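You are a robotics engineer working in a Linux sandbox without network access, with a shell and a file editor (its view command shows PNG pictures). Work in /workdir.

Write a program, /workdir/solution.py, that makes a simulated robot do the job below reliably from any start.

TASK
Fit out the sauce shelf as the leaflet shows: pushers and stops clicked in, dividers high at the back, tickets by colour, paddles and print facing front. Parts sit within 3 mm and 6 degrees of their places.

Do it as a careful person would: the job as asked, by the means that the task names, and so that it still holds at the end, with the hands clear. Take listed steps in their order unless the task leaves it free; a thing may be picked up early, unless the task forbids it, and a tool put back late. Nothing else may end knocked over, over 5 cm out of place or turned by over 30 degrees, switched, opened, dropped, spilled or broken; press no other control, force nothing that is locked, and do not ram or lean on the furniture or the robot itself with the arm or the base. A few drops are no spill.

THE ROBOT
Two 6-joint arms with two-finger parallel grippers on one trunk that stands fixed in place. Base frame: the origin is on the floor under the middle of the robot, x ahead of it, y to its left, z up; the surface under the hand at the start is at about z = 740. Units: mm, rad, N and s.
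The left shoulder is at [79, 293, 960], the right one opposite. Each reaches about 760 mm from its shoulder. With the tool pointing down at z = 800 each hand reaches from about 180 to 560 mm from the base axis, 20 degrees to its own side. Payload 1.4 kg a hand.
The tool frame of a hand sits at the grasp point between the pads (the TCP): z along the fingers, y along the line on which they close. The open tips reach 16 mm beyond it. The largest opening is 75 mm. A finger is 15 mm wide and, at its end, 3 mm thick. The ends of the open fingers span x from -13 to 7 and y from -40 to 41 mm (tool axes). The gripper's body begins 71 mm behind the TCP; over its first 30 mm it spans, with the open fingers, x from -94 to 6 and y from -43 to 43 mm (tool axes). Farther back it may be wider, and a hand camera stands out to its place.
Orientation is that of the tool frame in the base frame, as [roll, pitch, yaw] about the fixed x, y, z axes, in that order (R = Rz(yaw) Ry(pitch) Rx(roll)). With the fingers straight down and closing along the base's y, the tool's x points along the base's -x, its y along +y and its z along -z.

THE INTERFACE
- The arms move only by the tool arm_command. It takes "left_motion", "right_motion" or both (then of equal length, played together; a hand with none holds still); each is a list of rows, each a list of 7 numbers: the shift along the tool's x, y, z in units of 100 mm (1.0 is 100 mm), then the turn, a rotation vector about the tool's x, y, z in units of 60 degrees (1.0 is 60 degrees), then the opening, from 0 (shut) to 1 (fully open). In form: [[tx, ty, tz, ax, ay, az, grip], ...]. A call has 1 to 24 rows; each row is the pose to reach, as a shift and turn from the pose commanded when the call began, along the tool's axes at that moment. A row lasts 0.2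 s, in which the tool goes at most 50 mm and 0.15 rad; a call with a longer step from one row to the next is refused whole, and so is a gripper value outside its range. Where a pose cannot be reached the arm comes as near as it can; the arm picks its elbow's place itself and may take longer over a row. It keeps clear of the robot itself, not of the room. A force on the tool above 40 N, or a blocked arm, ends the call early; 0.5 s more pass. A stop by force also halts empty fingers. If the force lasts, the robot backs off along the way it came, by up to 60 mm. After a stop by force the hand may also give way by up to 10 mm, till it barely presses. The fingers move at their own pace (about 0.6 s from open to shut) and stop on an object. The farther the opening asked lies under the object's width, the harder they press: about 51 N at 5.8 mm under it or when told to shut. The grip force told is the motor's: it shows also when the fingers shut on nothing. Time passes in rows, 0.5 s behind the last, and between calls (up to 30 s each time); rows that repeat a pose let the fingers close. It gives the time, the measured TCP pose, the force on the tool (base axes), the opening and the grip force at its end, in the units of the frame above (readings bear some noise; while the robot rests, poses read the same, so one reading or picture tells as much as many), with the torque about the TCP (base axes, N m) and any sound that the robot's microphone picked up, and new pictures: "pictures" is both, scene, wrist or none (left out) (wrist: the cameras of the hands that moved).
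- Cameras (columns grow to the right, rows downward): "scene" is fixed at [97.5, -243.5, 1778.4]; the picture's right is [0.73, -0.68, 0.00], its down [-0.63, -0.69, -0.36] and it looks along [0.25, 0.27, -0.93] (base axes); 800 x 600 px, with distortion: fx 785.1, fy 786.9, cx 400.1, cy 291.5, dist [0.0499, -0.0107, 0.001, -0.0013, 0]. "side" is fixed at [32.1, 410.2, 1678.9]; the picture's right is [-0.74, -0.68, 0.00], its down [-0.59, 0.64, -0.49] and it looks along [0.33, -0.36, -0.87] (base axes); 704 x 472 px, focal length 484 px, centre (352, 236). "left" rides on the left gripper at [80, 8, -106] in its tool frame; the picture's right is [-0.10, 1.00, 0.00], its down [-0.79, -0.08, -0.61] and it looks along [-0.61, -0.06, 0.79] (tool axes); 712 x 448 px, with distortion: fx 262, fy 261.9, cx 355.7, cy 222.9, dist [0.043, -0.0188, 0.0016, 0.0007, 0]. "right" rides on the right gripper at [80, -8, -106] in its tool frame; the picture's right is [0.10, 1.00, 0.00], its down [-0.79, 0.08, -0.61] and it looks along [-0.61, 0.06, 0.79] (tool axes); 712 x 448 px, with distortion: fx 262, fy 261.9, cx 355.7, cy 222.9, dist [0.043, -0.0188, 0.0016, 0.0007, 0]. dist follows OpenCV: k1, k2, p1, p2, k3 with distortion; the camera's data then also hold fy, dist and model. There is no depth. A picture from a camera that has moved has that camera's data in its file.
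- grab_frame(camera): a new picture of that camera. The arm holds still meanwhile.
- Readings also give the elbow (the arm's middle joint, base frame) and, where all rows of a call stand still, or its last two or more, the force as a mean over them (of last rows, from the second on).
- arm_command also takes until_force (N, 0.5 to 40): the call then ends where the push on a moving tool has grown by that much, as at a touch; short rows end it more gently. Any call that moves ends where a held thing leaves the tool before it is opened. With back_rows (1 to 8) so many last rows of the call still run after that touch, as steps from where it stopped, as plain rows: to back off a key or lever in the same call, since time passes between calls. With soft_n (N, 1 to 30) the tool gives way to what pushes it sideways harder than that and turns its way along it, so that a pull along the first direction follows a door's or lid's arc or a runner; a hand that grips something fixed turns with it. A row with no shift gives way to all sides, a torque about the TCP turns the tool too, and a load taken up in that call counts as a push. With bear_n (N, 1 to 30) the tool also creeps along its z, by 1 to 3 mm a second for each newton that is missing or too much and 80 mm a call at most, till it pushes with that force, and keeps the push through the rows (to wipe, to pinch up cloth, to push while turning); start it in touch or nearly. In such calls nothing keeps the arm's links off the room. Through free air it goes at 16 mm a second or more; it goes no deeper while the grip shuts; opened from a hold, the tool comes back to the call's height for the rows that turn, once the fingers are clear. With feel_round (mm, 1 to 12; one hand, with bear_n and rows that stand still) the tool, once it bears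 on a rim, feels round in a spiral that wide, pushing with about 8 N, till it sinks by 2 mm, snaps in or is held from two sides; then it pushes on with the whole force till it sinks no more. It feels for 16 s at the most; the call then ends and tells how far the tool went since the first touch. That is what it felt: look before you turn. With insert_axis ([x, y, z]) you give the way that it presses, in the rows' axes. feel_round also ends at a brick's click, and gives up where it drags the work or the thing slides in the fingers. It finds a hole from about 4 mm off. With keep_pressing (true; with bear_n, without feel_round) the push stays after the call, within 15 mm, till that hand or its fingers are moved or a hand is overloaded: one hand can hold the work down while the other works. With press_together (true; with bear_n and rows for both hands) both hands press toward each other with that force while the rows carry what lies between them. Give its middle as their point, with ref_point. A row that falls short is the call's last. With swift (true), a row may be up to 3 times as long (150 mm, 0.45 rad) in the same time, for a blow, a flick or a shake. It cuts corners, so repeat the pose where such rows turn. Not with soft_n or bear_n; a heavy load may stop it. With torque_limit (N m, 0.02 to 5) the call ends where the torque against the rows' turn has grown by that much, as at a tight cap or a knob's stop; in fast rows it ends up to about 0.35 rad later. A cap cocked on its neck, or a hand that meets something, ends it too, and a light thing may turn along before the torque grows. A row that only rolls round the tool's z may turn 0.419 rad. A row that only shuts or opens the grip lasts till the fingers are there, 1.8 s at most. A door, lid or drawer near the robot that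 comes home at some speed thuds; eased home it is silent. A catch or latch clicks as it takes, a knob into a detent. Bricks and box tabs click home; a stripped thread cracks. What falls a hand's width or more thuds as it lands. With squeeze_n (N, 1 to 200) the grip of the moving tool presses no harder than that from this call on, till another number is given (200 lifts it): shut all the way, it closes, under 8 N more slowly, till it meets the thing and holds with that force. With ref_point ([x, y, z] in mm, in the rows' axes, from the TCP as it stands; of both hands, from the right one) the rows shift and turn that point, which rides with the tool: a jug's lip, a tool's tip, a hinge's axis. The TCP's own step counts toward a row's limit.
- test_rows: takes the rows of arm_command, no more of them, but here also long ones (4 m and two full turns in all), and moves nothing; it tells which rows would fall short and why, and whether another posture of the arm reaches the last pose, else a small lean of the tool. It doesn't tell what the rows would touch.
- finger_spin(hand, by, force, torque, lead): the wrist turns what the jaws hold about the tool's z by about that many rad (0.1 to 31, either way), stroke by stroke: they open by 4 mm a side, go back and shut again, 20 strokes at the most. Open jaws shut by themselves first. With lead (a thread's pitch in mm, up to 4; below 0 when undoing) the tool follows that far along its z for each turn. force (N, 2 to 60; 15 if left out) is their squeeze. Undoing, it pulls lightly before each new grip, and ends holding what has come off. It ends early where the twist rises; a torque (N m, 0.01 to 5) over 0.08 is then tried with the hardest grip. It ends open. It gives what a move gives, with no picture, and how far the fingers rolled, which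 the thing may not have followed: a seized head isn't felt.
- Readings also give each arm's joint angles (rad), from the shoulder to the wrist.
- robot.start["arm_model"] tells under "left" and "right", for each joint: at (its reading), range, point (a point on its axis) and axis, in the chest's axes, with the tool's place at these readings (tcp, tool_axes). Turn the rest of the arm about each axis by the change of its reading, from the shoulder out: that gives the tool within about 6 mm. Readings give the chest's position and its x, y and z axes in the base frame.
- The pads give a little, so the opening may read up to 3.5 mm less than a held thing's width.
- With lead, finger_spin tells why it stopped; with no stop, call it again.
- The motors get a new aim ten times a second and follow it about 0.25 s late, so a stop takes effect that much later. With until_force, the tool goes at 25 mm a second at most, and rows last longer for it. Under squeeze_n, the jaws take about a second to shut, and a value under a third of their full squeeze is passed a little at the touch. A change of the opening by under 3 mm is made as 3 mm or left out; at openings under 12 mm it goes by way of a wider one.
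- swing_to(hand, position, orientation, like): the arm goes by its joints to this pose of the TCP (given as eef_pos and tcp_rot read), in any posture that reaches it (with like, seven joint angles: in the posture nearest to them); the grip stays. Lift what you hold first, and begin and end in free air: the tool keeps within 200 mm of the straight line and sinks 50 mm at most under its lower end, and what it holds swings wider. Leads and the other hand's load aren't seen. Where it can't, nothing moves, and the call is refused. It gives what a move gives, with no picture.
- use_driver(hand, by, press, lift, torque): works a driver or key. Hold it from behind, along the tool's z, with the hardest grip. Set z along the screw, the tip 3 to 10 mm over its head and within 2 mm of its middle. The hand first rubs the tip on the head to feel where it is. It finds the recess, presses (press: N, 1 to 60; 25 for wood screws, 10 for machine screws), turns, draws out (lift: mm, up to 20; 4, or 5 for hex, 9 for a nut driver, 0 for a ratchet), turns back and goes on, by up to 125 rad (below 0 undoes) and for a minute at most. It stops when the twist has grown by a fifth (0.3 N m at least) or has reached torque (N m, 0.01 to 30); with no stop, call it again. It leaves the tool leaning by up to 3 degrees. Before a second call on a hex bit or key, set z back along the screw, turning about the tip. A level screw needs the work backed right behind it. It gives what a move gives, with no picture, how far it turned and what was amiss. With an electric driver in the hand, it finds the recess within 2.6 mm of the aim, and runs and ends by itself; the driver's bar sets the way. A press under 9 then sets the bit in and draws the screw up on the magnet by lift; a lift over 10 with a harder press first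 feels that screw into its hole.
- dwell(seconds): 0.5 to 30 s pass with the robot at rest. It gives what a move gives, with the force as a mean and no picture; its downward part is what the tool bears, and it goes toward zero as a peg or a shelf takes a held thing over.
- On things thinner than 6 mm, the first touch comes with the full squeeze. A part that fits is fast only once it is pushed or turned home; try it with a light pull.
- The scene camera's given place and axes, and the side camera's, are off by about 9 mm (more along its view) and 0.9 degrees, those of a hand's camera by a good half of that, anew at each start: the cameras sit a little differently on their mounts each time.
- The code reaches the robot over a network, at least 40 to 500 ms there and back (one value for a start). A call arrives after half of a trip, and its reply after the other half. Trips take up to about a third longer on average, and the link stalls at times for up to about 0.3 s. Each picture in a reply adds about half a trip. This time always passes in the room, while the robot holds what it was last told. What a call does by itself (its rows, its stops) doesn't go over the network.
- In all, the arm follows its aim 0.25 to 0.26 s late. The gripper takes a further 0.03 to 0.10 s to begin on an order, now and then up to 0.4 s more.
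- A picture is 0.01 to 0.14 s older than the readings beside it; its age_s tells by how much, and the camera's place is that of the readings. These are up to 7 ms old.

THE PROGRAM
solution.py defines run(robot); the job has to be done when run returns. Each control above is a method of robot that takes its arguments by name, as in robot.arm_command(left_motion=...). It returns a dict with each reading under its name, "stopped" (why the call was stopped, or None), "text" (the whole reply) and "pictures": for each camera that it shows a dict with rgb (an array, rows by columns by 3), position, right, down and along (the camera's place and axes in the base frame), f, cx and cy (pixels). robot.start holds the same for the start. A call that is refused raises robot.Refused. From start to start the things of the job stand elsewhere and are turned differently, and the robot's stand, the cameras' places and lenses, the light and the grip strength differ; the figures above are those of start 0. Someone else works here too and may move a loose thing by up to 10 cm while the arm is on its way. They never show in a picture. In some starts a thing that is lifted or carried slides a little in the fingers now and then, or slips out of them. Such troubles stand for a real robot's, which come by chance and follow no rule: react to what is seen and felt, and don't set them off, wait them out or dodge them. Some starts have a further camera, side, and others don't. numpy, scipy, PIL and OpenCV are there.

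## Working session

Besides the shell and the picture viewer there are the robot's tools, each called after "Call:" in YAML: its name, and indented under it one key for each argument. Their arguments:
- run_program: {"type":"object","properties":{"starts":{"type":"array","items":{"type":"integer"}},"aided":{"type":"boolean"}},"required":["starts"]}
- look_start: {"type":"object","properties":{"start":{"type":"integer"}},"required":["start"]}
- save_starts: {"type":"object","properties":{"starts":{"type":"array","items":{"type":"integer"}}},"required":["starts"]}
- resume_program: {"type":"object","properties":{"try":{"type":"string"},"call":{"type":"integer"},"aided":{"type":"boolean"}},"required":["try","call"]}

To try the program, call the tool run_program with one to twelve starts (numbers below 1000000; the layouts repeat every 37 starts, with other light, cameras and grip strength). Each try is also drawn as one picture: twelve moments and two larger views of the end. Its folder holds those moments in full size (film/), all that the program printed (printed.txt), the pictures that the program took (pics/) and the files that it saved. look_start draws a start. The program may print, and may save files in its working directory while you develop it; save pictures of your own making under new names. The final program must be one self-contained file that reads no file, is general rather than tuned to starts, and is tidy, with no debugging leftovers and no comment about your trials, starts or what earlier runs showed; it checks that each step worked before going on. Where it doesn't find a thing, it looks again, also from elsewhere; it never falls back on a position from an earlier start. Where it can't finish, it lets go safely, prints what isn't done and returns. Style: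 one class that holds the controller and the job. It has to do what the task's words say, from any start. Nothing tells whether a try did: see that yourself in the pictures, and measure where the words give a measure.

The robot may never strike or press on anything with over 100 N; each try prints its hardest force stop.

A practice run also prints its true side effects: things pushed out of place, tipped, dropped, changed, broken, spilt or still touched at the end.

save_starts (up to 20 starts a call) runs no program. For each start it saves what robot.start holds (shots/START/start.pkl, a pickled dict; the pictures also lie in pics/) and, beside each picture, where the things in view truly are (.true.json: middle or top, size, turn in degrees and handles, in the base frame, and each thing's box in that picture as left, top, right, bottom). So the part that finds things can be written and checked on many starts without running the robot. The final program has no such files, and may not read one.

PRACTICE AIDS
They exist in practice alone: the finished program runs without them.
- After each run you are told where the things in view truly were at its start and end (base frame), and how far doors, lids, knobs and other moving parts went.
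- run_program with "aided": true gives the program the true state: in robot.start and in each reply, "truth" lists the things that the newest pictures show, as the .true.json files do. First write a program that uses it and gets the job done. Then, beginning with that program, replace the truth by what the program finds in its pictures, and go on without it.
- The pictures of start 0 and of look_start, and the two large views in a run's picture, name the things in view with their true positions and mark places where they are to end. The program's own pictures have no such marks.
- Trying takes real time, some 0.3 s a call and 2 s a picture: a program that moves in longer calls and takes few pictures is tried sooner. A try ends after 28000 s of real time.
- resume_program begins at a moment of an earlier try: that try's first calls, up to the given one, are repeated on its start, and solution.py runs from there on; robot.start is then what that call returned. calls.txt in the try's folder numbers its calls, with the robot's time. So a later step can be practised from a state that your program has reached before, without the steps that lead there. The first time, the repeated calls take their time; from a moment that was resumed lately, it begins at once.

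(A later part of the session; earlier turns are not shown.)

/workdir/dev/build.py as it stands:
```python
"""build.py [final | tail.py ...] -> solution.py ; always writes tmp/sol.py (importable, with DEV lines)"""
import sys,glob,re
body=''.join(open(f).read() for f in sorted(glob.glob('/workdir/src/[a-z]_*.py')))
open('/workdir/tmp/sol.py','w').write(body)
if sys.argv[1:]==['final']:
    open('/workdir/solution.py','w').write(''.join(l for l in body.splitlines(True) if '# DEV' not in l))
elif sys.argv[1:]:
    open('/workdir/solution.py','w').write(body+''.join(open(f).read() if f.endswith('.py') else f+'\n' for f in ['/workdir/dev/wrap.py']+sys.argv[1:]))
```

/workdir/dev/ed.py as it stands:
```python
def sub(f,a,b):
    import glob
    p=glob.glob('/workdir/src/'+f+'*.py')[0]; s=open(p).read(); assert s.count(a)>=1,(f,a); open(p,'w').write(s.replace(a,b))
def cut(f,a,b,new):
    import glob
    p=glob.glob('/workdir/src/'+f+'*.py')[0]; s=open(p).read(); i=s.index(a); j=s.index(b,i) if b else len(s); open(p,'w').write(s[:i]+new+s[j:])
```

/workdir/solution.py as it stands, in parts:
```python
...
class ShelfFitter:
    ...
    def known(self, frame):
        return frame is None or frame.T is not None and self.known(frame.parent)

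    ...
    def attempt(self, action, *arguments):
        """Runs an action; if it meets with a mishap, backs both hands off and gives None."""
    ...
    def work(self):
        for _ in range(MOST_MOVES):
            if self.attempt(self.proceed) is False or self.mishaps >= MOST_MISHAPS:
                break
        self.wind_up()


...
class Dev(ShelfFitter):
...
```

View /workdir/start0/pics/000_scene.png

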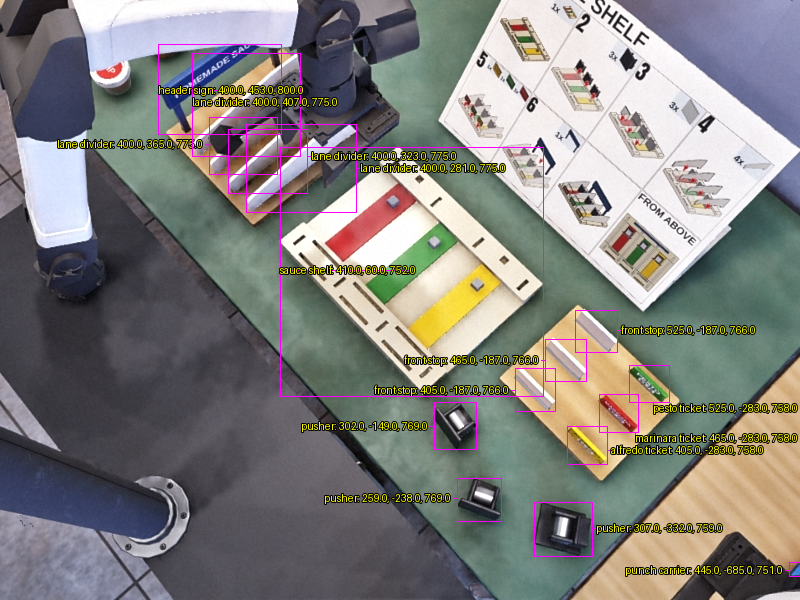

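```bash
cd /workdir && export OMP_NUM_THREADS=1 && python - <<'E'
import sys
sys.path.insert(0,'dev')
from ed import sub
sub('h', '''            if arm.load:
                self.attempt(self.set_down, arm, *self.move.source)
''', '''            for holder, T in (self.move.source, self.move.target) if arm.load else ():
                if arm.load and T is not None and self.known(holder):
                    self.attempt(self.set_down, arm, holder, T)
''')
sub('h', 'except (RuntimeError, self.robot.Refused) as mishap', 'except (RuntimeError, np.linalg.LinAlgError, self.robot.Refused) as mishap')
E
cat > dev/x5.py <<'E'

def give_up(self, arm, holder, T): raise RuntimeError('test of giving up')
def main(F):
    global MOST_MISHAPS
    MOST_MISHAPS = 1
    Dev.seat = give_up
    F.work()
E
python dev/build.py dev/x5.py && grep -n -A18 "def wind_up" solution.py
```

```text
1787:    def wind_up(self):
1788-        """Empties and parks the hands, returns the shelf if that is still due, and tells what isn't done."""
1789-        for arm in self.arms:
1790-            for holder, T in (self.move.source, self.move.target) if arm.load else ():
1791-                if arm.load and T is not None and self.known(holder):
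1792-                    self.attempt(self.set_down, arm, holder, T)
1793-        if self.drawn > 30 and self.known(self.shelf) and not any(arm.load for arm in self.arms):
1794-            self.attempt(self.slide_shelf, self.drawn - 8)
1795-        for arm in self.arms:
1796-            self.attempt(self.park, arm)
1797-        if self.undone():
1798-            print("Not fitted:", ", ".join(step.parts[0].name for step in self.undone()))
1799-        unproven = [step.fitted.name for step in self.steps if step.fitted and (step.faulty or not self.inspected)]
1800-        if unproven:
1801-            print("Fitted, but not passed by a last inspection:", ", ".join(unproven))
1802-        if self.drawn > 30:
1803-            print("The shelf has not been pushed back to its place.")
1804-
1805-    def work(self):
```

Call:
run_program:
  starts: [532]

```text
start 532: the program ran to its end; ended at 124 s after 75 calls; force stops 0; side effects: none; picture: runs/055_start532/film.png
truly, at the start (base frame, mm): lane divider middle [450.0, 181.0, 775.0], turned -90.0 degrees; lane divider middle [450.0, 223.0, 775.0], turned -90.0 degrees; lane divider middle [450.0, 265.0, 775.0], turned -90.0 degrees; lane divider middle [450.0, 307.0, 775.0], turned -90.0 degrees; marinara ticket middle [515.0, -383.0, 758.0], turned -90.0 degrees; pesto ticket middle [575.0, -383.0, 758.0], turned -90.0 degrees; alfredo ticket middle [455.0, -383.0, 758.0], turned -90.0 degrees; header sign middle [450.0, 353.0, 800.0], turned 0.0 degrees; pusher middle [332.0, -239.0, 769.0], turned -93.0 degrees; front stop middle [455.0, -287.0, 766.0], turned -90.0 degrees; pusher middle [376.0, -326.0, 769.0], turned -92.0 degrees; front stop middle [515.0, -287.0, 766.0], turned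 -90.0 degrees; pusher middle [319.0, -422.0, 769.0], turned -79.0 degrees; front stop middle [575.0, -287.0, 766.0], turned -90.0 degrees; sealed dip cup middle [335.0, 498.0, 760.0], turned -90.0 degrees; frozen spinach stromboli middle [475.0, 498.0, 756.0], turned -93.0 degrees
truly, at the end (base frame, mm): lane divider middle [450.0, 181.0, 775.0], turned -90.0 degrees; lane divider middle [450.0, 223.0, 775.0], turned -90.0 degrees; lane divider middle [450.0, 265.0, 775.0], turned -90.0 degrees; lane divider middle [450.0, 307.0, 775.0], turned -90.0 degrees; marinara ticket middle [515.0, -383.0, 758.0], turned -90.0 degrees; pesto ticket middle [575.0, -383.0, 758.0], turned -90.0 degrees; alfredo ticket middle [455.0, -383.0, 758.0], turned -90.0 degrees; header sign middle [450.0, 353.0, 800.0], turned 0.0 degrees; pusher middle [332.0, -239.0, 769.0], turned -93.0 degrees; front stop middle [455.0, -287.0, 766.0], turned -90.0 degrees; pusher middle [372.0, -325.0, 769.0], turned -92.0 degrees; front stop middle [515.0, -287.0, 766.0], turned -90.0 degrees; pusher middle [319.0, -422.0, 769.0], turned -79.0 degrees; front stop middle [575.0, -287.0, 766.0], turned -90.0 degrees; sealed dip cup middle [335.0, 498.0, 760.0], turned -90.0 degrees; brown pizza box left front ear middle [304.0, 648.0, 741.0], turned to 0.0 degrees (shut 90.0, open 0.0)
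truly, parts that move: brown pizza box left front ear turns from 90 (shut) to 0 (open) degrees: 0 at the start, 0 to 0 on the way, 0 at the end
Mishap: test of giving up
Not fitted: pusher, pusher, pusher, stop, stop, stop, divider, divider, divider, divider, ticket, ticket, ticket, header
calls 75 robot t 124.2 real 91 in calls 77
```

```bash
cd /workdir && export OMP_NUM_THREADS=1 && python dev/build.py final && awk 'length>120' solution.py | wc -l && grep -nE 'DEV|note\(|open\(|pickle|truth|import ' solution.py; python -c "import ast;ast.parse(open('solution.py').read())"; grep -niE '\b(trial|start [0-9]|run [0-9]|earlier|debug)' solution.py; wc -l solution.py; md5sum solution.py; rm -rf tmp/src_056; cp -r src tmp/src_056; cp solution.py tmp/final_056.py
```

```text
0
6:import functools
7:import itertools
8:from types import SimpleNamespace as Record
10:import cv2
11:import numpy as np
12:from numpy.linalg import inv, norm
13:from scipy.spatial import ConvexHull
14:from scipy.spatial.transform import Rotation
1789 solution.py
cd5316666e6ed5d5a4833d6e82a01e80  solution.py
```

Call:
run_program:
  starts: [3704,3706,3716,3717,3718,3719,3720,3721,3722,3723,3724,3725]

```text
start 3704: the program ran to its end; ended at 1123 s after 801 calls; force stops 0; side effects: none; picture: runs/056_start3704/film.png
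truly, at the start (base frame, mm): lane divider middle [500.0, 181.0, 775.0], turned -90.0 degrees; lane divider middle [500.0, 223.0, 775.0], turned -90.0 degrees; lane divider middle [500.0, 265.0, 775.0], turned -90.0 degrees; lane divider middle [500.0, 307.0, 775.0], turned -90.0 degrees; marinara ticket middle [565.0, -383.0, 758.0], turned -90.0 degrees; pesto ticket middle [625.0, -383.0, 758.0], turned -90.0 degrees; alfredo ticket middle [505.0, -383.0, 758.0], turned -90.0 degrees; header sign middle [500.0, 353.0, 800.0], turned 0.0 degrees; pusher middle [352.0, -209.0, 769.0], turned -75.0 degrees; front stop middle [505.0, -287.0, 766.0], turned -90.0 degrees; pusher middle [357.0, -345.0, 759.0], turned 34.0 degrees; front stop middle [565.0, -287.0, 766.0], turned -90.0 degrees; pusher middle [427.0, -435.0, 759.0], turned 82.0 degrees; front stop middle [625.0, -287.0, 766.0], turned -90.0 degrees; sauce shelf middle [510.0, -40.0, 752.0], turned -90.0 degrees
truly, at the end (base frame, mm): lane divider middle [503.0, -170.0, 785.0], turned -90.0 degrees; lane divider middle [502.0, -82.0, 785.0], turned -90.0 degrees; lane divider middle [501.0, 5.0, 785.0], turned -90.0 degrees; lane divider middle [501.0, 94.0, 785.0], turned -89.0 degrees; marinara ticket middle [395.0, 49.0, 768.0], turned -90.0 degrees; pesto ticket middle [396.0, -39.0, 768.0], turned -90.0 degrees; alfredo ticket middle [396.0, -126.0, 768.0], turned -90.0 degrees; header sign middle [603.0, -38.0, 810.0], turned -90.0 degrees; pusher middle [547.0, 50.0, 783.0], turned -90.0 degrees; front stop middle [423.0, 49.0, 776.0], turned -90.0 degrees; pusher middle [548.0, -38.0, 783.0], turned -90.0 degrees; front stop middle [423.0, -39.0, 776.0], turned -90.0 degrees; pusher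 middle [548.0, -126.0, 783.0], turned -90.0 degrees; front stop middle [424.0, -127.0, 776.0], turned -90.0 degrees; sealed dip cup middle [385.0, 498.0, 760.0], turned -90.0 degrees; brown pizza box left front ear middle [354.0, 648.0, 741.0], turned to 0.0 degrees (shut 90.0, open 0.0)
truly, parts that move: brown pizza box left front ear turns from 90 (shut) to 0 (open) degrees: 0 at the start, 0 to 0 on the way, 0 at the end

start 3706: the program ran to its end; ended at 1291 s after 780 calls; force stops 0; side effects: none; picture: runs/056_start3706/film.png
truly, at the start (base frame, mm): lane divider middle [400.0, 231.0, 775.0], turned -90.0 degrees; lane divider middle [400.0, 273.0, 775.0], turned -90.0 degrees; lane divider middle [400.0, 315.0, 775.0], turned -90.0 degrees; lane divider middle [400.0, 357.0, 775.0], turned -90.0 degrees; marinara ticket middle [465.0, -333.0, 758.0], turned -90.0 degrees; pesto ticket middle [525.0, -333.0, 758.0], turned -90.0 degrees; alfredo ticket middle [405.0, -333.0, 758.0], turned -90.0 degrees; header sign middle [400.0, 403.0, 800.0], turned 0.0 degrees; pusher middle [330.0, -209.0, 769.0], turned -90.0 degrees; front stop middle [405.0, -237.0, 766.0], turned -90.0 degrees; pusher middle [241.0, -276.0, 769.0], turned -105.0 degrees; front stop middle [465.0, -237.0, 766.0], turned -90.0 degrees; pusher middle [248.0, -380.0, 769.0], turned -110.0 degrees; front stop middle [525.0, -237.0, 766.0], turned -90.0 degrees; sauce shelf middle [410.0, 10.0, 752.0], turned -90.0 degrees; sauce shelf leaflet middle [690.0, -46.0, 873.0], turned -88.0 degrees
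truly, at the end (base frame, mm): lane divider middle [442.0, -123.0, 785.0], turned -90.0 degrees; lane divider middle [442.0, -34.0, 785.0], turned -90.0 degrees; lane divider middle [443.0, 53.0, 785.0], turned -90.0 degrees; lane divider middle [442.0, 142.0, 785.0], turned -90.0 degrees; marinara ticket middle [337.0, 98.0, 768.0], turned -90.0 degrees; pesto ticket middle [336.0, 9.0, 768.0], turned -90.0 degrees; alfredo ticket middle [336.0, -79.0, 768.0], turned -90.0 degrees; header sign middle [543.0, 10.0, 810.0], turned -90.0 degrees; pusher middle [488.0, 97.0, 783.0], turned -90.0 degrees; front stop middle [364.0, 9.0, 776.0], turned -91.0 degrees; pusher middle [488.0, 9.0, 783.0], turned -90.0 degrees; front stop middle [364.0, 97.0, 776.0], turned -90.0 degrees; pusher middle [488.0, -79.0, 783.0], turned -90.0 degrees; front stop middle [364.0, -79.0, 776.0], turned -90.0 degrees; sealed dip cup middle [285.0, 548.0, 760.0], turned -90.0 degrees; frozen spinach stromboli middle [425.0, 548.0, 756.0], turned -93.0 degrees
Mishap: a rack is nowhere to be seen

start 3716: the program ran to its end; ended at 973 s after 765 calls; force stops 0; side effects: none; picture: runs/056_start3716/film.png
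truly, at the start (base frame, mm): lane divider middle [550.0, 181.0, 775.0], turned -90.0 degrees; lane divider middle [550.0, 223.0, 775.0], turned -90.0 degrees; lane divider middle [550.0, 265.0, 775.0], turned -90.0 degrees; lane divider middle [550.0, 307.0, 775.0], turned -90.0 degrees; marinara ticket middle [615.0, -383.0, 758.0], turned -90.0 degrees; pesto ticket middle [675.0, -383.0, 758.0], turned -90.0 degrees; alfredo ticket middle [555.0, -383.0, 758.0], turned -90.0 degrees; header sign middle [550.0, 353.0, 800.0], turned 0.0 degrees; pusher middle [496.0, -258.0, 769.0], turned -86.0 degrees; front stop middle [555.0, -287.0, 766.0], turned -90.0 degrees; pusher middle [396.0, -279.0, 769.0], turned -84.0 degrees; front stop middle [615.0, -287.0, 766.0], turned -90.0 degrees; pusher middle [453.0, -382.0, 759.0], turned 28.0 degrees; front stop middle [675.0, -287.0, 766.0], turned -90.0 degrees; sealed dip cup middle [435.0, 498.0, 760.0], turned -90.0 degrees; brown pizza box left front ear middle [404.0, 648.0, 741.0], turned to 0.0 degrees (shut 90.0, open 0.0)
truly, at the end (base frame, mm): lane divider middle [553.0, -170.0, 785.0], turned -90.0 degrees; lane divider middle [553.0, -81.0, 785.0], turned -90.0 degrees; lane divider middle [553.0, 6.0, 785.0], turned -90.0 degrees; lane divider middle [552.0, 93.0, 785.0], turned -90.0 degrees; marinara ticket middle [446.0, 49.0, 768.0], turned -90.0 degrees; pesto ticket middle [447.0, -39.0, 768.0], turned -90.0 degrees; alfredo ticket middle [447.0, -126.0, 768.0], turned -90.0 degrees; header sign middle [654.0, -38.0, 810.0], turned -90.0 degrees; pusher middle [598.0, 50.0, 783.0], turned -90.0 degrees; front stop middle [474.0, 50.0, 776.0], turned -90.0 degrees; pusher middle [599.0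, -38.0, 783.0], turned -90.0 degrees; front stop middle [474.0, -38.0, 776.0], turned -90.0 degrees; pusher middle [599.0, -126.0, 783.0], turned -90.0 degrees; front stop middle [475.0, -126.0, 776.0], turned -90.0 degrees; sealed dip cup middle [435.0, 498.0, 760.0], turned -90.0 degrees; brown pizza box left front ear middle [404.0, 648.0, 741.0], turned to 0.0 degrees (shut 90.0, open 0.0)
truly, parts that move: brown pizza box left front ear turns from 90 (shut) to 0 (open) degrees: 0 at the start, 0 to 0 on the way, 0 at the end

start 3717: the program ran to its end; ended at 789 s after 541 calls; force stops 0; side effects: none; picture: runs/056_start3717/film.png
truly, at the start (base frame, mm): lane divider middle [450.0, 131.0, 775.0], turned -90.0 degrees; lane divider middle [450.0, 173.0, 775.0], turned -90.0 degrees; lane divider middle [450.0, 215.0, 775.0], turned -90.0 degrees; lane divider middle [450.0, 257.0, 775.0], turned -90.0 degrees; marinara ticket middle [515.0, -433.0, 758.0], turned -90.0 degrees; pesto ticket middle [575.0, -433.0, 758.0], turned -90.0 degrees; alfredo ticket middle [455.0, -433.0, 758.0], turned -90.0 degrees; header sign middle [450.0, 303.0, 800.0], turned 0.0 degrees; pusher middle [295.0, -256.0, 769.0], turned -86.0 degrees; front stop middle [455.0, -337.0, 766.0], turned -90.0 degrees; pusher middle [311.0, -347.0, 769.0], turned -67.0 degrees; front stop middle [515.0, -337.0, 766.0], turned -90.0 degrees; pusher middle [347.0, -471.0, 769.0], turned -110.0 degrees; front stop middle [575.0, -337.0, 766.0], turned -90.0 degrees; sealed dip cup middle [335.0, 448.0, 760.0], turned -90.0 degrees; frozen spinach stromboli middle [475.0, 448.0, 756.0], turned -93.0 degrees
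truly, at the end (base frame, mm): lane divider middle [459.0, -222.0, 785.0], turned -90.0 degrees; lane divider middle [459.0, -134.0, 785.0], turned -90.0 degrees; lane divider middle [459.0, -46.0, 785.0], turned -90.0 degrees; lane divider middle [460.0, 42.0, 785.0], turned -90.0 degrees; marinara ticket middle [354.0, -2.0, 768.0], turned -90.0 degrees; pesto ticket middle [353.0, -90.0, 768.0], turned -90.0 degrees; alfredo ticket middle [354.0, -178.0, 768.0], turned -90.0 degrees; header sign middle [561.0, -90.0, 810.0], turned -90.0 degrees; pusher middle [505.0, -178.0, 783.0], turned -90.0 degrees; front stop middle [381.0, -2.0, 776.0], turned -90.0 degrees; pusher middle [505.0, -90.0, 783.0], turned -90.0 degrees; front stop middle [381.0, -90.0, 776.0], turned -90.0 degrees; pusher middle [505.0, -2.0, 783.0], turned -90.0 degrees; front stop middle [381.0, -178.0, 776.0], turned -90.0 degrees; sealed dip cup middle [335.0, 448.0, 760.0], turned -90.0 degrees; brown pizza box left front ear middle [304.0, 598.0, 741.0], turned to 0.0 degrees (shut 90.0, open 0.0)
truly, parts that move: brown pizza box left front ear turns from 90 (shut) to 0 (open) degrees: 0 at the start, 0 to 0 on the way, 0 at the end

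start 3718: the program ran to its end; ended at 1050 s after 669 calls; force stops 0; side effects: none; picture: runs/056_start3718/film.png
truly, at the start (base frame, mm): lane divider middle [400.0, 281.0, 775.0], turned -90.0 degrees; lane divider middle [400.0, 323.0, 775.0], turned -90.0 degrees; lane divider middle [400.0, 365.0, 775.0], turned -90.0 degrees; lane divider middle [400.0, 407.0, 775.0], turned -90.0 degrees; marinara ticket middle [465.0, -283.0, 758.0], turned -90.0 degrees; pesto ticket middle [525.0, -283.0, 758.0], turned -90.0 degrees; alfredo ticket middle [405.0, -283.0, 758.0], turned -90.0 degrees; header sign middle [400.0, 453.0, 800.0], turned 0.0 degrees; pusher middle [326.0, -165.0, 759.0], turned -51.0 degrees; front stop middle [405.0, -187.0, 766.0], turned -90.0 degrees; pusher middle [251.0, -257.0, 759.0], turned 84.0 degrees; front stop middle [465.0, -187.0, 766.0], turned -90.0 degrees; pusher middle [337.0, -335.0, 769.0], turned -59.0 degrees; front stop middle [525.0, -187.0, 766.0], turned -90.0 degrees; sauce shelf middle [410.0, 60.0, 752.0], turned -90.0 degrees
truly, at the end (base frame, mm): lane divider middle [440.0, -72.0, 785.0], turned -90.0 degrees; lane divider middle [441.0, 16.0, 785.0], turned -90.0 degrees; lane divider middle [442.0, 104.0, 785.0], turned -90.0 degrees; lane divider middle [442.0, 192.0, 785.0], turned -90.0 degrees; marinara ticket middle [335.0, 148.0, 768.0], turned -91.0 degrees; pesto ticket middle [335.0, 60.0, 768.0], turned -90.0 degrees; alfredo ticket middle [334.0, -28.0, 768.0], turned -90.0 degrees; header sign middle [542.0, 59.0, 810.0], turned -90.0 degrees; pusher middle [486.0, -28.0, 783.0], turned -90.0 degrees; front stop middle [362.0, 60.0, 776.0], turned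 -91.0 degrees; pusher middle [486.0, 60.0, 783.0], turned -90.0 degrees; front stop middle [362.0, 148.0, 776.0], turned -90.0 degrees; pusher middle [487.0, 148.0, 783.0], turned -90.0 degrees; front stop middle [361.0, -28.0, 776.0], turned -90.0 degrees; sealed dip cup middle [285.0, 598.0, 760.0], turned -90.0 degrees; frozen spinach stromboli middle [425.0, 598.0, 756.0], turned -93.0 degrees

start 3719: the program ran to its end; ended at 931 s after 673 calls; force stops 0; side effects: none; picture: runs/056_start3719/film.png
truly, at the start (base frame, mm): lane divider middle [500.0, 281.0, 775.0], turned -90.0 degrees; lane divider middle [500.0, 323.0, 775.0], turned -90.0 degrees; lane divider middle [500.0, 365.0, 775.0], turned -90.0 degrees; lane divider middle [500.0, 407.0, 775.0], turned -90.0 degrees; marinara ticket middle [565.0, -283.0, 758.0], turned -90.0 degrees; pesto ticket middle [625.0, -283.0, 758.0], turned -90.0 degrees; alfredo ticket middle [505.0, -283.0, 758.0], turned -90.0 degrees; header sign middle [500.0, 453.0, 800.0], turned 0.0 degrees; pusher middle [372.0, -153.0, 769.0], turned -94.0 degrees; front stop middle [505.0, -187.0, 766.0], turned -90.0 degrees; pusher middle [405.0, -225.0, 769.0], turned -82.0 degrees; front stop middle [565.0, -187.0, 766.0], turned -90.0 degrees; pusher middle [362.0, -301.0, 759.0], turned 176.0 degrees; front stop middle [625.0, -187.0, 766.0], turned -90.0 degrees; sealed dip cup middle [385.0, 598.0, 760.0], turned -90.0 degrees; frozen spinach stromboli middle [525.0, 598.0, 756.0], turned -93.0 degrees
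truly, at the end (base frame, mm): lane divider middle [508.0, -69.0, 785.0], turned -89.0 degrees; lane divider middle [506.0, 18.0, 785.0], turned -89.0 degrees; lane divider middle [503.0, 106.0, 785.0], turned -88.0 degrees; lane divider middle [501.0, 194.0, 785.0], turned -89.0 degrees; marinara ticket middle [396.0, 147.0, 768.0], turned -88.0 degrees; pesto ticket middle [399.0, 59.0, 768.0], turned -89.0 degrees; alfredo ticket middle [401.0, -28.0, 768.0], turned -89.0 degrees; header sign middle [605.0, 65.0, 810.0], turned -89.0 degrees; pusher middle [548.0, 152.0, 783.0], turned -88.0 degrees; front stop middle [424.0, 148.0, 776.0], turned -88.0 degrees; pusher middle [550.0, 64.0, 783.0], turned -88.0 degrees; front stop middle [426.0, 60.0, 776.0], turned -89.0 degrees; pusher middle [553.0, -24.0, 783.0], turned -87.0 degrees; front stop middle [428.0, -28.0, 776.0], turned -89.0 degrees; sealed dip cup middle [385.0, 598.0, 760.0], turned -90.0 degrees; brown pizza box left front ear middle [354.0, 748.0, 741.0], turned to 0.0 degrees (shut 90.0, open 0.0)
truly, parts that move: brown pizza box left front ear turns from 90 (shut) to 0 (open) degrees: 0 at the start, 0 to 0 on the way, 0 at the end

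start 3720: the program ran to its end; ended at 959 s after 612 calls; force stops 0; side effects: none; picture: runs/056_start3720/film.png
truly, at the start (base frame, mm): lane divider middle [450.0, 281.0, 775.0], turned -90.0 degrees; lane divider middle [450.0, 323.0, 775.0], turned -90.0 degrees; lane divider middle [450.0, 365.0, 775.0], turned -90.0 degrees; lane divider middle [450.0, 407.0, 775.0], turned -90.0 degrees; marinara ticket middle [515.0, -283.0, 758.0], turned -90.0 degrees; pesto ticket middle [575.0, -283.0, 758.0], turned -90.0 degrees; alfredo ticket middle [455.0, -283.0, 758.0], turned -90.0 degrees; header sign middle [450.0, 453.0, 800.0], turned 0.0 degrees; pusher middle [302.0, -104.0, 769.0], turned -74.0 degrees; front stop middle [455.0, -187.0, 766.0], turned -90.0 degrees; pusher middle [384.0, -169.0, 769.0], turned -74.0 degrees; front stop middle [515.0, -187.0, 766.0], turned -90.0 degrees; pusher middle [348.0, -301.0, 759.0], turned 128.0 degrees; front stop middle [575.0, -187.0, 766.0], turned -90.0 degrees; sauce shelf middle [460.0, 60.0, 752.0], turned -90.0 degrees; punch carrier middle [495.0, -685.0, 751.0], turned -90.0 degrees
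truly, at the end (base frame, mm): lane divider middle [460.0, -72.0, 785.0], turned -90.0 degrees; lane divider middle [459.0, 16.0, 785.0], turned -90.0 degrees; lane divider middle [460.0, 104.0, 785.0], turned -90.0 degrees; lane divider middle [460.0, 192.0, 785.0], turned -90.0 degrees; marinara ticket middle [353.0, 148.0, 768.0], turned -90.0 degrees; pesto ticket middle [353.0, 60.0, 768.0], turned -90.0 degrees; alfredo ticket middle [353.0, -28.0, 768.0], turned -90.0 degrees; header sign middle [561.0, 59.0, 810.0], turned -90.0 degrees; pusher middle [505.0, 148.0, 783.0], turned -90.0 degrees; front stop middle [381.0, 148.0, 776.0], turned -90.0 degrees; pusher middle [505.0, 60.0, 783.0], turned -91.0 degrees; front stop middle [381.0, 60.0, 776.0], turned -90.0 degrees; pusher middle [505.0, -28.0, 783.0], turned -89.0 degrees; front stop middle [381.0, -28.0, 776.0], turned -90.0 degrees; sealed dip cup middle [335.0, 598.0, 760.0], turned -90.0 degrees; frozen spinach stromboli middle [475.0, 598.0, 756.0], turned -93.0 degrees

start 3721: the program ran to its end; ended at 1528 s after 1031 calls; force stops 0; side effects: none; picture: runs/056_start3721/film.png
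truly, at the start (base frame, mm): lane divider middle [500.0, 281.0, 775.0], turned -90.0 degrees; lane divider middle [500.0, 323.0, 775.0], turned -90.0 degrees; lane divider middle [500.0, 365.0, 775.0], turned -90.0 degrees; lane divider middle [500.0, 407.0, 775.0], turned -90.0 degrees; marinara ticket middle [565.0, -283.0, 758.0], turned -90.0 degrees; pesto ticket middle [625.0, -283.0, 758.0], turned -90.0 degrees; alfredo ticket middle [505.0, -283.0, 758.0], turned -90.0 degrees; header sign middle [500.0, 453.0, 800.0], turned 0.0 degrees; pusher middle [361.0, -161.0, 759.0], turned 112.0 degrees; front stop middle [505.0, -187.0, 766.0], turned -90.0 degrees; pusher middle [387.0, -253.0, 769.0], turned -89.0 degrees; front stop middle [565.0, -187.0, 766.0], turned -90.0 degrees; pusher middle [420.0, -346.0, 769.0], turned -85.0 degrees; front stop middle [625.0, -187.0, 766.0], turned -90.0 degrees; sauce shelf middle [510.0, 60.0, 752.0], turned -90.0 degrees
truly, at the end (base frame, mm): lane divider middle [498.0, -71.0, 785.0], turned -89.0 degrees; lane divider middle [498.0, 16.0, 785.0], turned -89.0 degrees; lane divider middle [497.0, 104.0, 785.0], turned -89.0 degrees; lane divider middle [496.0, 192.0, 785.0], turned -89.0 degrees; marinara ticket middle [390.0, 147.0, 768.0], turned -89.0 degrees; pesto ticket middle [391.0, 59.0, 768.0], turned -89.0 degrees; alfredo ticket middle [392.0, -28.0, 768.0], turned -89.0 degrees; header sign middle [604.0, 61.0, 810.0], turned -89.0 degrees; pusher middle [544.0, -27.0, 783.0], turned -89.0 degrees; front stop middle [418.0, 147.0, 776.0], turned -90.0 degrees; pusher middle [542.0, 149.0, 783.0], turned -90.0 degrees; front stop middle [419.0, 59.0, 776.0], turned -90.0 degrees; pusher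 middle [543.0, 61.0, 783.0], turned -89.0 degrees; front stop middle [419.0, -29.0, 776.0], turned -89.0 degrees; sealed dip cup middle [385.0, 598.0, 760.0], turned -90.0 degrees; brown pizza box left front ear middle [354.0, 748.0, 741.0], turned to 0.0 degrees (shut 90.0, open 0.0)
truly, parts that move: brown pizza box left front ear turns from 90 (shut) to 0 (open) degrees: 0 at the start, 0 to 0 on the way, 0 at the end
Mishap: the pusher isn't where it was
Mishap: a header doesn't sit right
Mishap: there is no header that a hand can bring to its place
Mishap: there is no header that a hand can bring to its place
Mishap: there is no header that a hand can bring to its place
Mishap: there is no header that a hand can bring to its place
Mishap: there is no header that a hand can bring to its place
Mishap: there is no header that a hand can bring to its place
Mishap: there is no header that a hand can bring to its place
Mishap: there is no header that a hand can bring to its place
Mishap: there is no header that a hand can bring to its place
Mishap: there is no header that a hand can bring to its place
Mishap: there is no header that a hand can bring to its place
Mishap: there is no header that a hand can bring to its place
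Mishap: there is no header that a hand can bring to its place
Mishap: there is no header that a hand can bring to its place
Not fitted: header
Fitted, but not passed by a last inspection: pusher, pusher, pusher, stop, stop, stop, divider, divider, divider, divider, ticket, ticket, ticket

start 3722: the program ran to its end; ended at 792 s after 604 calls; force stops 0; side effects: none; picture: runs/056_start3722/film.png
truly, at the start (base frame, mm): lane divider middle [450.0, 181.0, 775.0], turned -90.0 degrees; lane divider middle [450.0, 223.0, 775.0], turned -90.0 degrees; lane divider middle [450.0, 265.0, 775.0], turned -90.0 degrees; lane divider middle [450.0, 307.0, 775.0], turned -90.0 degrees; marinara ticket middle [515.0, -383.0, 758.0], turned -90.0 degrees; pesto ticket middle [575.0, -383.0, 758.0], turned -90.0 degrees; alfredo ticket middle [455.0, -383.0, 758.0], turned -90.0 degrees; header sign middle [450.0, 353.0, 800.0], turned 0.0 degrees; pusher middle [294.0, -253.0, 769.0], turned -65.0 degrees; front stop middle [455.0, -287.0, 766.0], turned -90.0 degrees; pusher middle [390.0, -316.0, 769.0], turned -90.0 degrees; front stop middle [515.0, -287.0, 766.0], turned -90.0 degrees; pusher middle [290.0, -429.0, 769.0], turned -105.0 degrees; front stop middle [575.0, -287.0, 766.0], turned -90.0 degrees; sealed dip cup middle [335.0, 498.0, 760.0], turned -90.0 degrees; frozen spinach stromboli middle [475.0, 498.0, 756.0], turned -93.0 degrees
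truly, at the end (base frame, mm): lane divider middle [460.0, -172.0, 785.0], turned -90.0 degrees; lane divider middle [460.0, -84.0, 785.0], turned -90.0 degrees; lane divider middle [459.0, 4.0, 785.0], turned -90.0 degrees; lane divider middle [460.0, 92.0, 785.0], turned -90.0 degrees; marinara ticket middle [353.0, 48.0, 768.0], turned -90.0 degrees; pesto ticket middle [354.0, -40.0, 768.0], turned -90.0 degrees; alfredo ticket middle [354.0, -128.0, 768.0], turned -90.0 degrees; header sign middle [561.0, -40.0, 810.0], turned -90.0 degrees; pusher middle [505.0, -40.0, 783.0], turned -90.0 degrees; front stop middle [381.0, 48.0, 776.0], turned -90.0 degrees; pusher middle [505.0, 48.0, 783.0], turned -90.0 degrees; front stop middle [381.0, -40.0, 776.0], turned -90.0 degrees; pusher middle [505.0, -128.0, 783.0], turned -90.0 degrees; front stop middle [381.0, -128.0, 776.0], turned -90.0 degrees; sealed dip cup middle [335.0, 498.0, 760.0], turned -90.0 degrees; brown pizza box left front ear middle [304.0, 648.0, 741.0], turned to 0.0 degrees (shut 90.0, open 0.0)
truly, parts that move: brown pizza box left front ear turns from 90 (shut) to 0 (open) degrees: 0 at the start, 0 to 0 on the way, 0 at the end

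start 3723: the program ran to its end; ended at 775 s after 573 calls; force stops 0; side effects: none; picture: runs/056_start3723/film.png
truly, at the start (base frame, mm): lane divider middle [450.0, 181.0, 775.0], turned -90.0 degrees; lane divider middle [450.0, 223.0, 775.0], turned -90.0 degrees; lane divider middle [450.0, 265.0, 775.0], turned -90.0 degrees; lane divider middle [450.0, 307.0, 775.0], turned -90.0 degrees; marinara ticket middle [515.0, -383.0, 758.0], turned -90.0 degrees; pesto ticket middle [575.0, -383.0, 758.0], turned -90.0 degrees; alfredo ticket middle [455.0, -383.0, 758.0], turned -90.0 degrees; header sign middle [450.0, 353.0, 800.0], turned 0.0 degrees; pusher middle [297.0, -216.0, 769.0], turned -74.0 degrees; front stop middle [455.0, -287.0, 766.0], turned -90.0 degrees; pusher middle [346.0, -294.0, 769.0], turned -68.0 degrees; front stop middle [515.0, -287.0, 766.0], turned -90.0 degrees; pusher middle [374.0, -419.0, 769.0], turned -124.0 degrees; front stop middle [575.0, -287.0, 766.0], turned -90.0 degrees; sauce shelf middle [460.0, -40.0, 752.0], turned -90.0 degrees; punch carrier middle [495.0, -785.0, 751.0], turned -90.0 degrees
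truly, at the end (base frame, mm): lane divider middle [459.0, -172.0, 785.0], turned -90.0 degrees; lane divider middle [459.0, -84.0, 785.0], turned -90.0 degrees; lane divider middle [459.0, 4.0, 785.0], turned -90.0 degrees; lane divider middle [459.0, 92.0, 785.0], turned -90.0 degrees; marinara ticket middle [353.0, 47.0, 768.0], turned -90.0 degrees; pesto ticket middle [353.0, -41.0, 768.0], turned -90.0 degrees; alfredo ticket middle [353.0, -129.0, 768.0], turned -90.0 degrees; header sign middle [561.0, -40.0, 810.0], turned -90.0 degrees; pusher middle [505.0, -128.0, 783.0], turned -90.0 degrees; front stop middle [381.0, 48.0, 776.0], turned -90.0 degrees; pusher middle [505.0, -40.0, 783.0], turned -90.0 degrees; front stop middle [381.0, -40.0, 776.0], turned -90.0 degrees; pusher middle [505.0, 48.0, 783.0], turned -90.0 degrees; front stop middle [381.0, -128.0, 776.0], turned -90.0 degrees; sealed dip cup middle [335.0, 498.0, 760.0], turned -90.0 degrees; brown pizza box left front ear middle [304.0, 648.0, 741.0], turned to 0.0 degrees (shut 90.0, open 0.0)
truly, parts that move: brown pizza box left front ear turns from 90 (shut) to 0 (open) degrees: 0 at the start, 0 to 0 on the way, 0 at the end
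Mishap: the pusher has left the hand
Mishap: the left arm stopped short (stopped in row 1 (right hand): the held thing left the tool; the commanded pose is now the measured one)

start 3724: the program ran to its end; ended at 889 s after 598 calls; force stops 0; side effects: none; picture: runs/056_start3724/film.png
truly, at the start (base frame, mm): lane divider middle [450.0, 281.0, 775.0], turned -90.0 degrees; lane divider middle [450.0, 323.0, 775.0], turned -90.0 degrees; lane divider middle [450.0, 365.0, 775.0], turned -90.0 degrees; lane divider middle [450.0, 407.0, 775.0], turned -90.0 degrees; marinara ticket middle [515.0, -283.0, 758.0], turned -90.0 degrees; pesto ticket middle [575.0, -283.0, 758.0], turned -90.0 degrees; alfredo ticket middle [455.0, -283.0, 758.0], turned -90.0 degrees; header sign middle [450.0, 453.0, 800.0], turned 0.0 degrees; pusher middle [376.0, -150.0, 769.0], turned -116.0 degrees; front stop middle [455.0, -187.0, 766.0], turned -90.0 degrees; pusher middle [307.0, -149.0, 769.0], turned -81.0 degrees; front stop middle [515.0, -187.0, 766.0], turned -90.0 degrees; pusher middle [365.0, -306.0, 759.0], turned -103.0 degrees; front stop middle [575.0, -187.0, 766.0], turned -90.0 degrees; sauce shelf middle [460.0, 60.0, 752.0], turned -90.0 degrees; punch carrier middle [495.0, -685.0, 751.0], turned -90.0 degrees
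truly, at the end (base frame, mm): lane divider middle [459.0, -71.0, 785.0], turned -90.0 degrees; lane divider middle [460.0, 16.0, 785.0], turned -90.0 degrees; lane divider middle [460.0, 104.0, 785.0], turned -90.0 degrees; lane divider middle [460.0, 192.0, 785.0], turned -90.0 degrees; marinara ticket middle [354.0, 148.0, 768.0], turned -90.0 degrees; pesto ticket middle [353.0, 60.0, 768.0], turned -90.0 degrees; alfredo ticket middle [354.0, -28.0, 768.0], turned -90.0 degrees; header sign middle [561.0, 60.0, 810.0], turned -90.0 degrees; pusher middle [505.0, 60.0, 783.0], turned -90.0 degrees; front stop middle [381.0, 148.0, 776.0], turned -90.0 degrees; pusher middle [505.0, 148.0, 783.0], turned -90.0 degrees; front stop middle [381.0, 60.0, 776.0], turned -90.0 degrees; pusher middle [505.0, -28.0, 783.0], turned -90.0 degrees; front stop middle [381.0, -28.0, 776.0], turned -90.0 degrees; sealed dip cup middle [335.0, 598.0, 760.0], turned -90.0 degrees; frozen spinach stromboli middle [475.0, 598.0, 756.0], turned -93.0 degrees

start 3725: the program ran to its end; ended at 991 s after 634 calls; force stops 0; side effects: none; picture: runs/056_start3725/film.png
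truly, at the start (base frame, mm): lane divider middle [450.0, 131.0, 775.0], turned -90.0 degrees; lane divider middle [450.0, 173.0, 775.0], turned -90.0 degrees; lane divider middle [450.0, 215.0, 775.0], turned -90.0 degrees; lane divider middle [450.0, 257.0, 775.0], turned -90.0 degrees; marinara ticket middle [515.0, -433.0, 758.0], turned -90.0 degrees; pesto ticket middle [575.0, -433.0, 758.0], turned -90.0 degrees; alfredo ticket middle [455.0, -433.0, 758.0], turned -90.0 degrees; header sign middle [450.0, 303.0, 800.0], turned 0.0 degrees; pusher middle [352.0, -310.0, 759.0], turned -70.0 degrees; front stop middle [455.0, -337.0, 766.0], turned -90.0 degrees; pusher middle [316.0, -397.0, 769.0], turned -87.0 degrees; front stop middle [515.0, -337.0, 766.0], turned -90.0 degrees; pusher middle [315.0, -482.0, 759.0], turned 171.0 degrees; front stop middle [575.0, -337.0, 766.0], turned -90.0 degrees; sealed dip cup middle [335.0, 448.0, 760.0], turned -90.0 degrees; frozen spinach stromboli middle [475.0, 448.0, 756.0], turned -93.0 degrees
truly, at the end (base frame, mm): lane divider middle [459.0, -222.0, 785.0], turned -90.0 degrees; lane divider middle [460.0, -134.0, 785.0], turned -90.0 degrees; lane divider middle [459.0, -46.0, 785.0], turned -90.0 degrees; lane divider middle [459.0, 42.0, 785.0], turned -90.0 degrees; marinara ticket middle [354.0, -2.0, 768.0], turned -90.0 degrees; pesto ticket middle [353.0, -90.0, 768.0], turned -90.0 degrees; alfredo ticket middle [354.0, -179.0, 768.0], turned -90.0 degrees; header sign middle [560.0, -90.0, 810.0], turned -90.0 degrees; pusher middle [505.0, -178.0, 783.0], turned -90.0 degrees; front stop middle [381.0, -2.0, 776.0], turned -90.0 degrees; pusher middle [505.0, -2.0, 783.0], turned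 -90.0 degrees; front stop middle [381.0, -90.0, 776.0], turned -90.0 degrees; pusher middle [505.0, -90.0, 783.0], turned -90.0 degrees; front stop middle [381.0, -178.0, 776.0], turned -90.0 degrees; sealed dip cup middle [335.0, 448.0, 760.0], turned -90.0 degrees; brown pizza box left front ear middle [304.0, 598.0, 741.0], turned to 0.0 degrees (shut 90.0, open 0.0)
truly, parts that move: brown pizza box left front ear turns from 90 (shut) to 0 (open) degrees: 0 at the start, 0 to 0 on the way, 0 at the end
```

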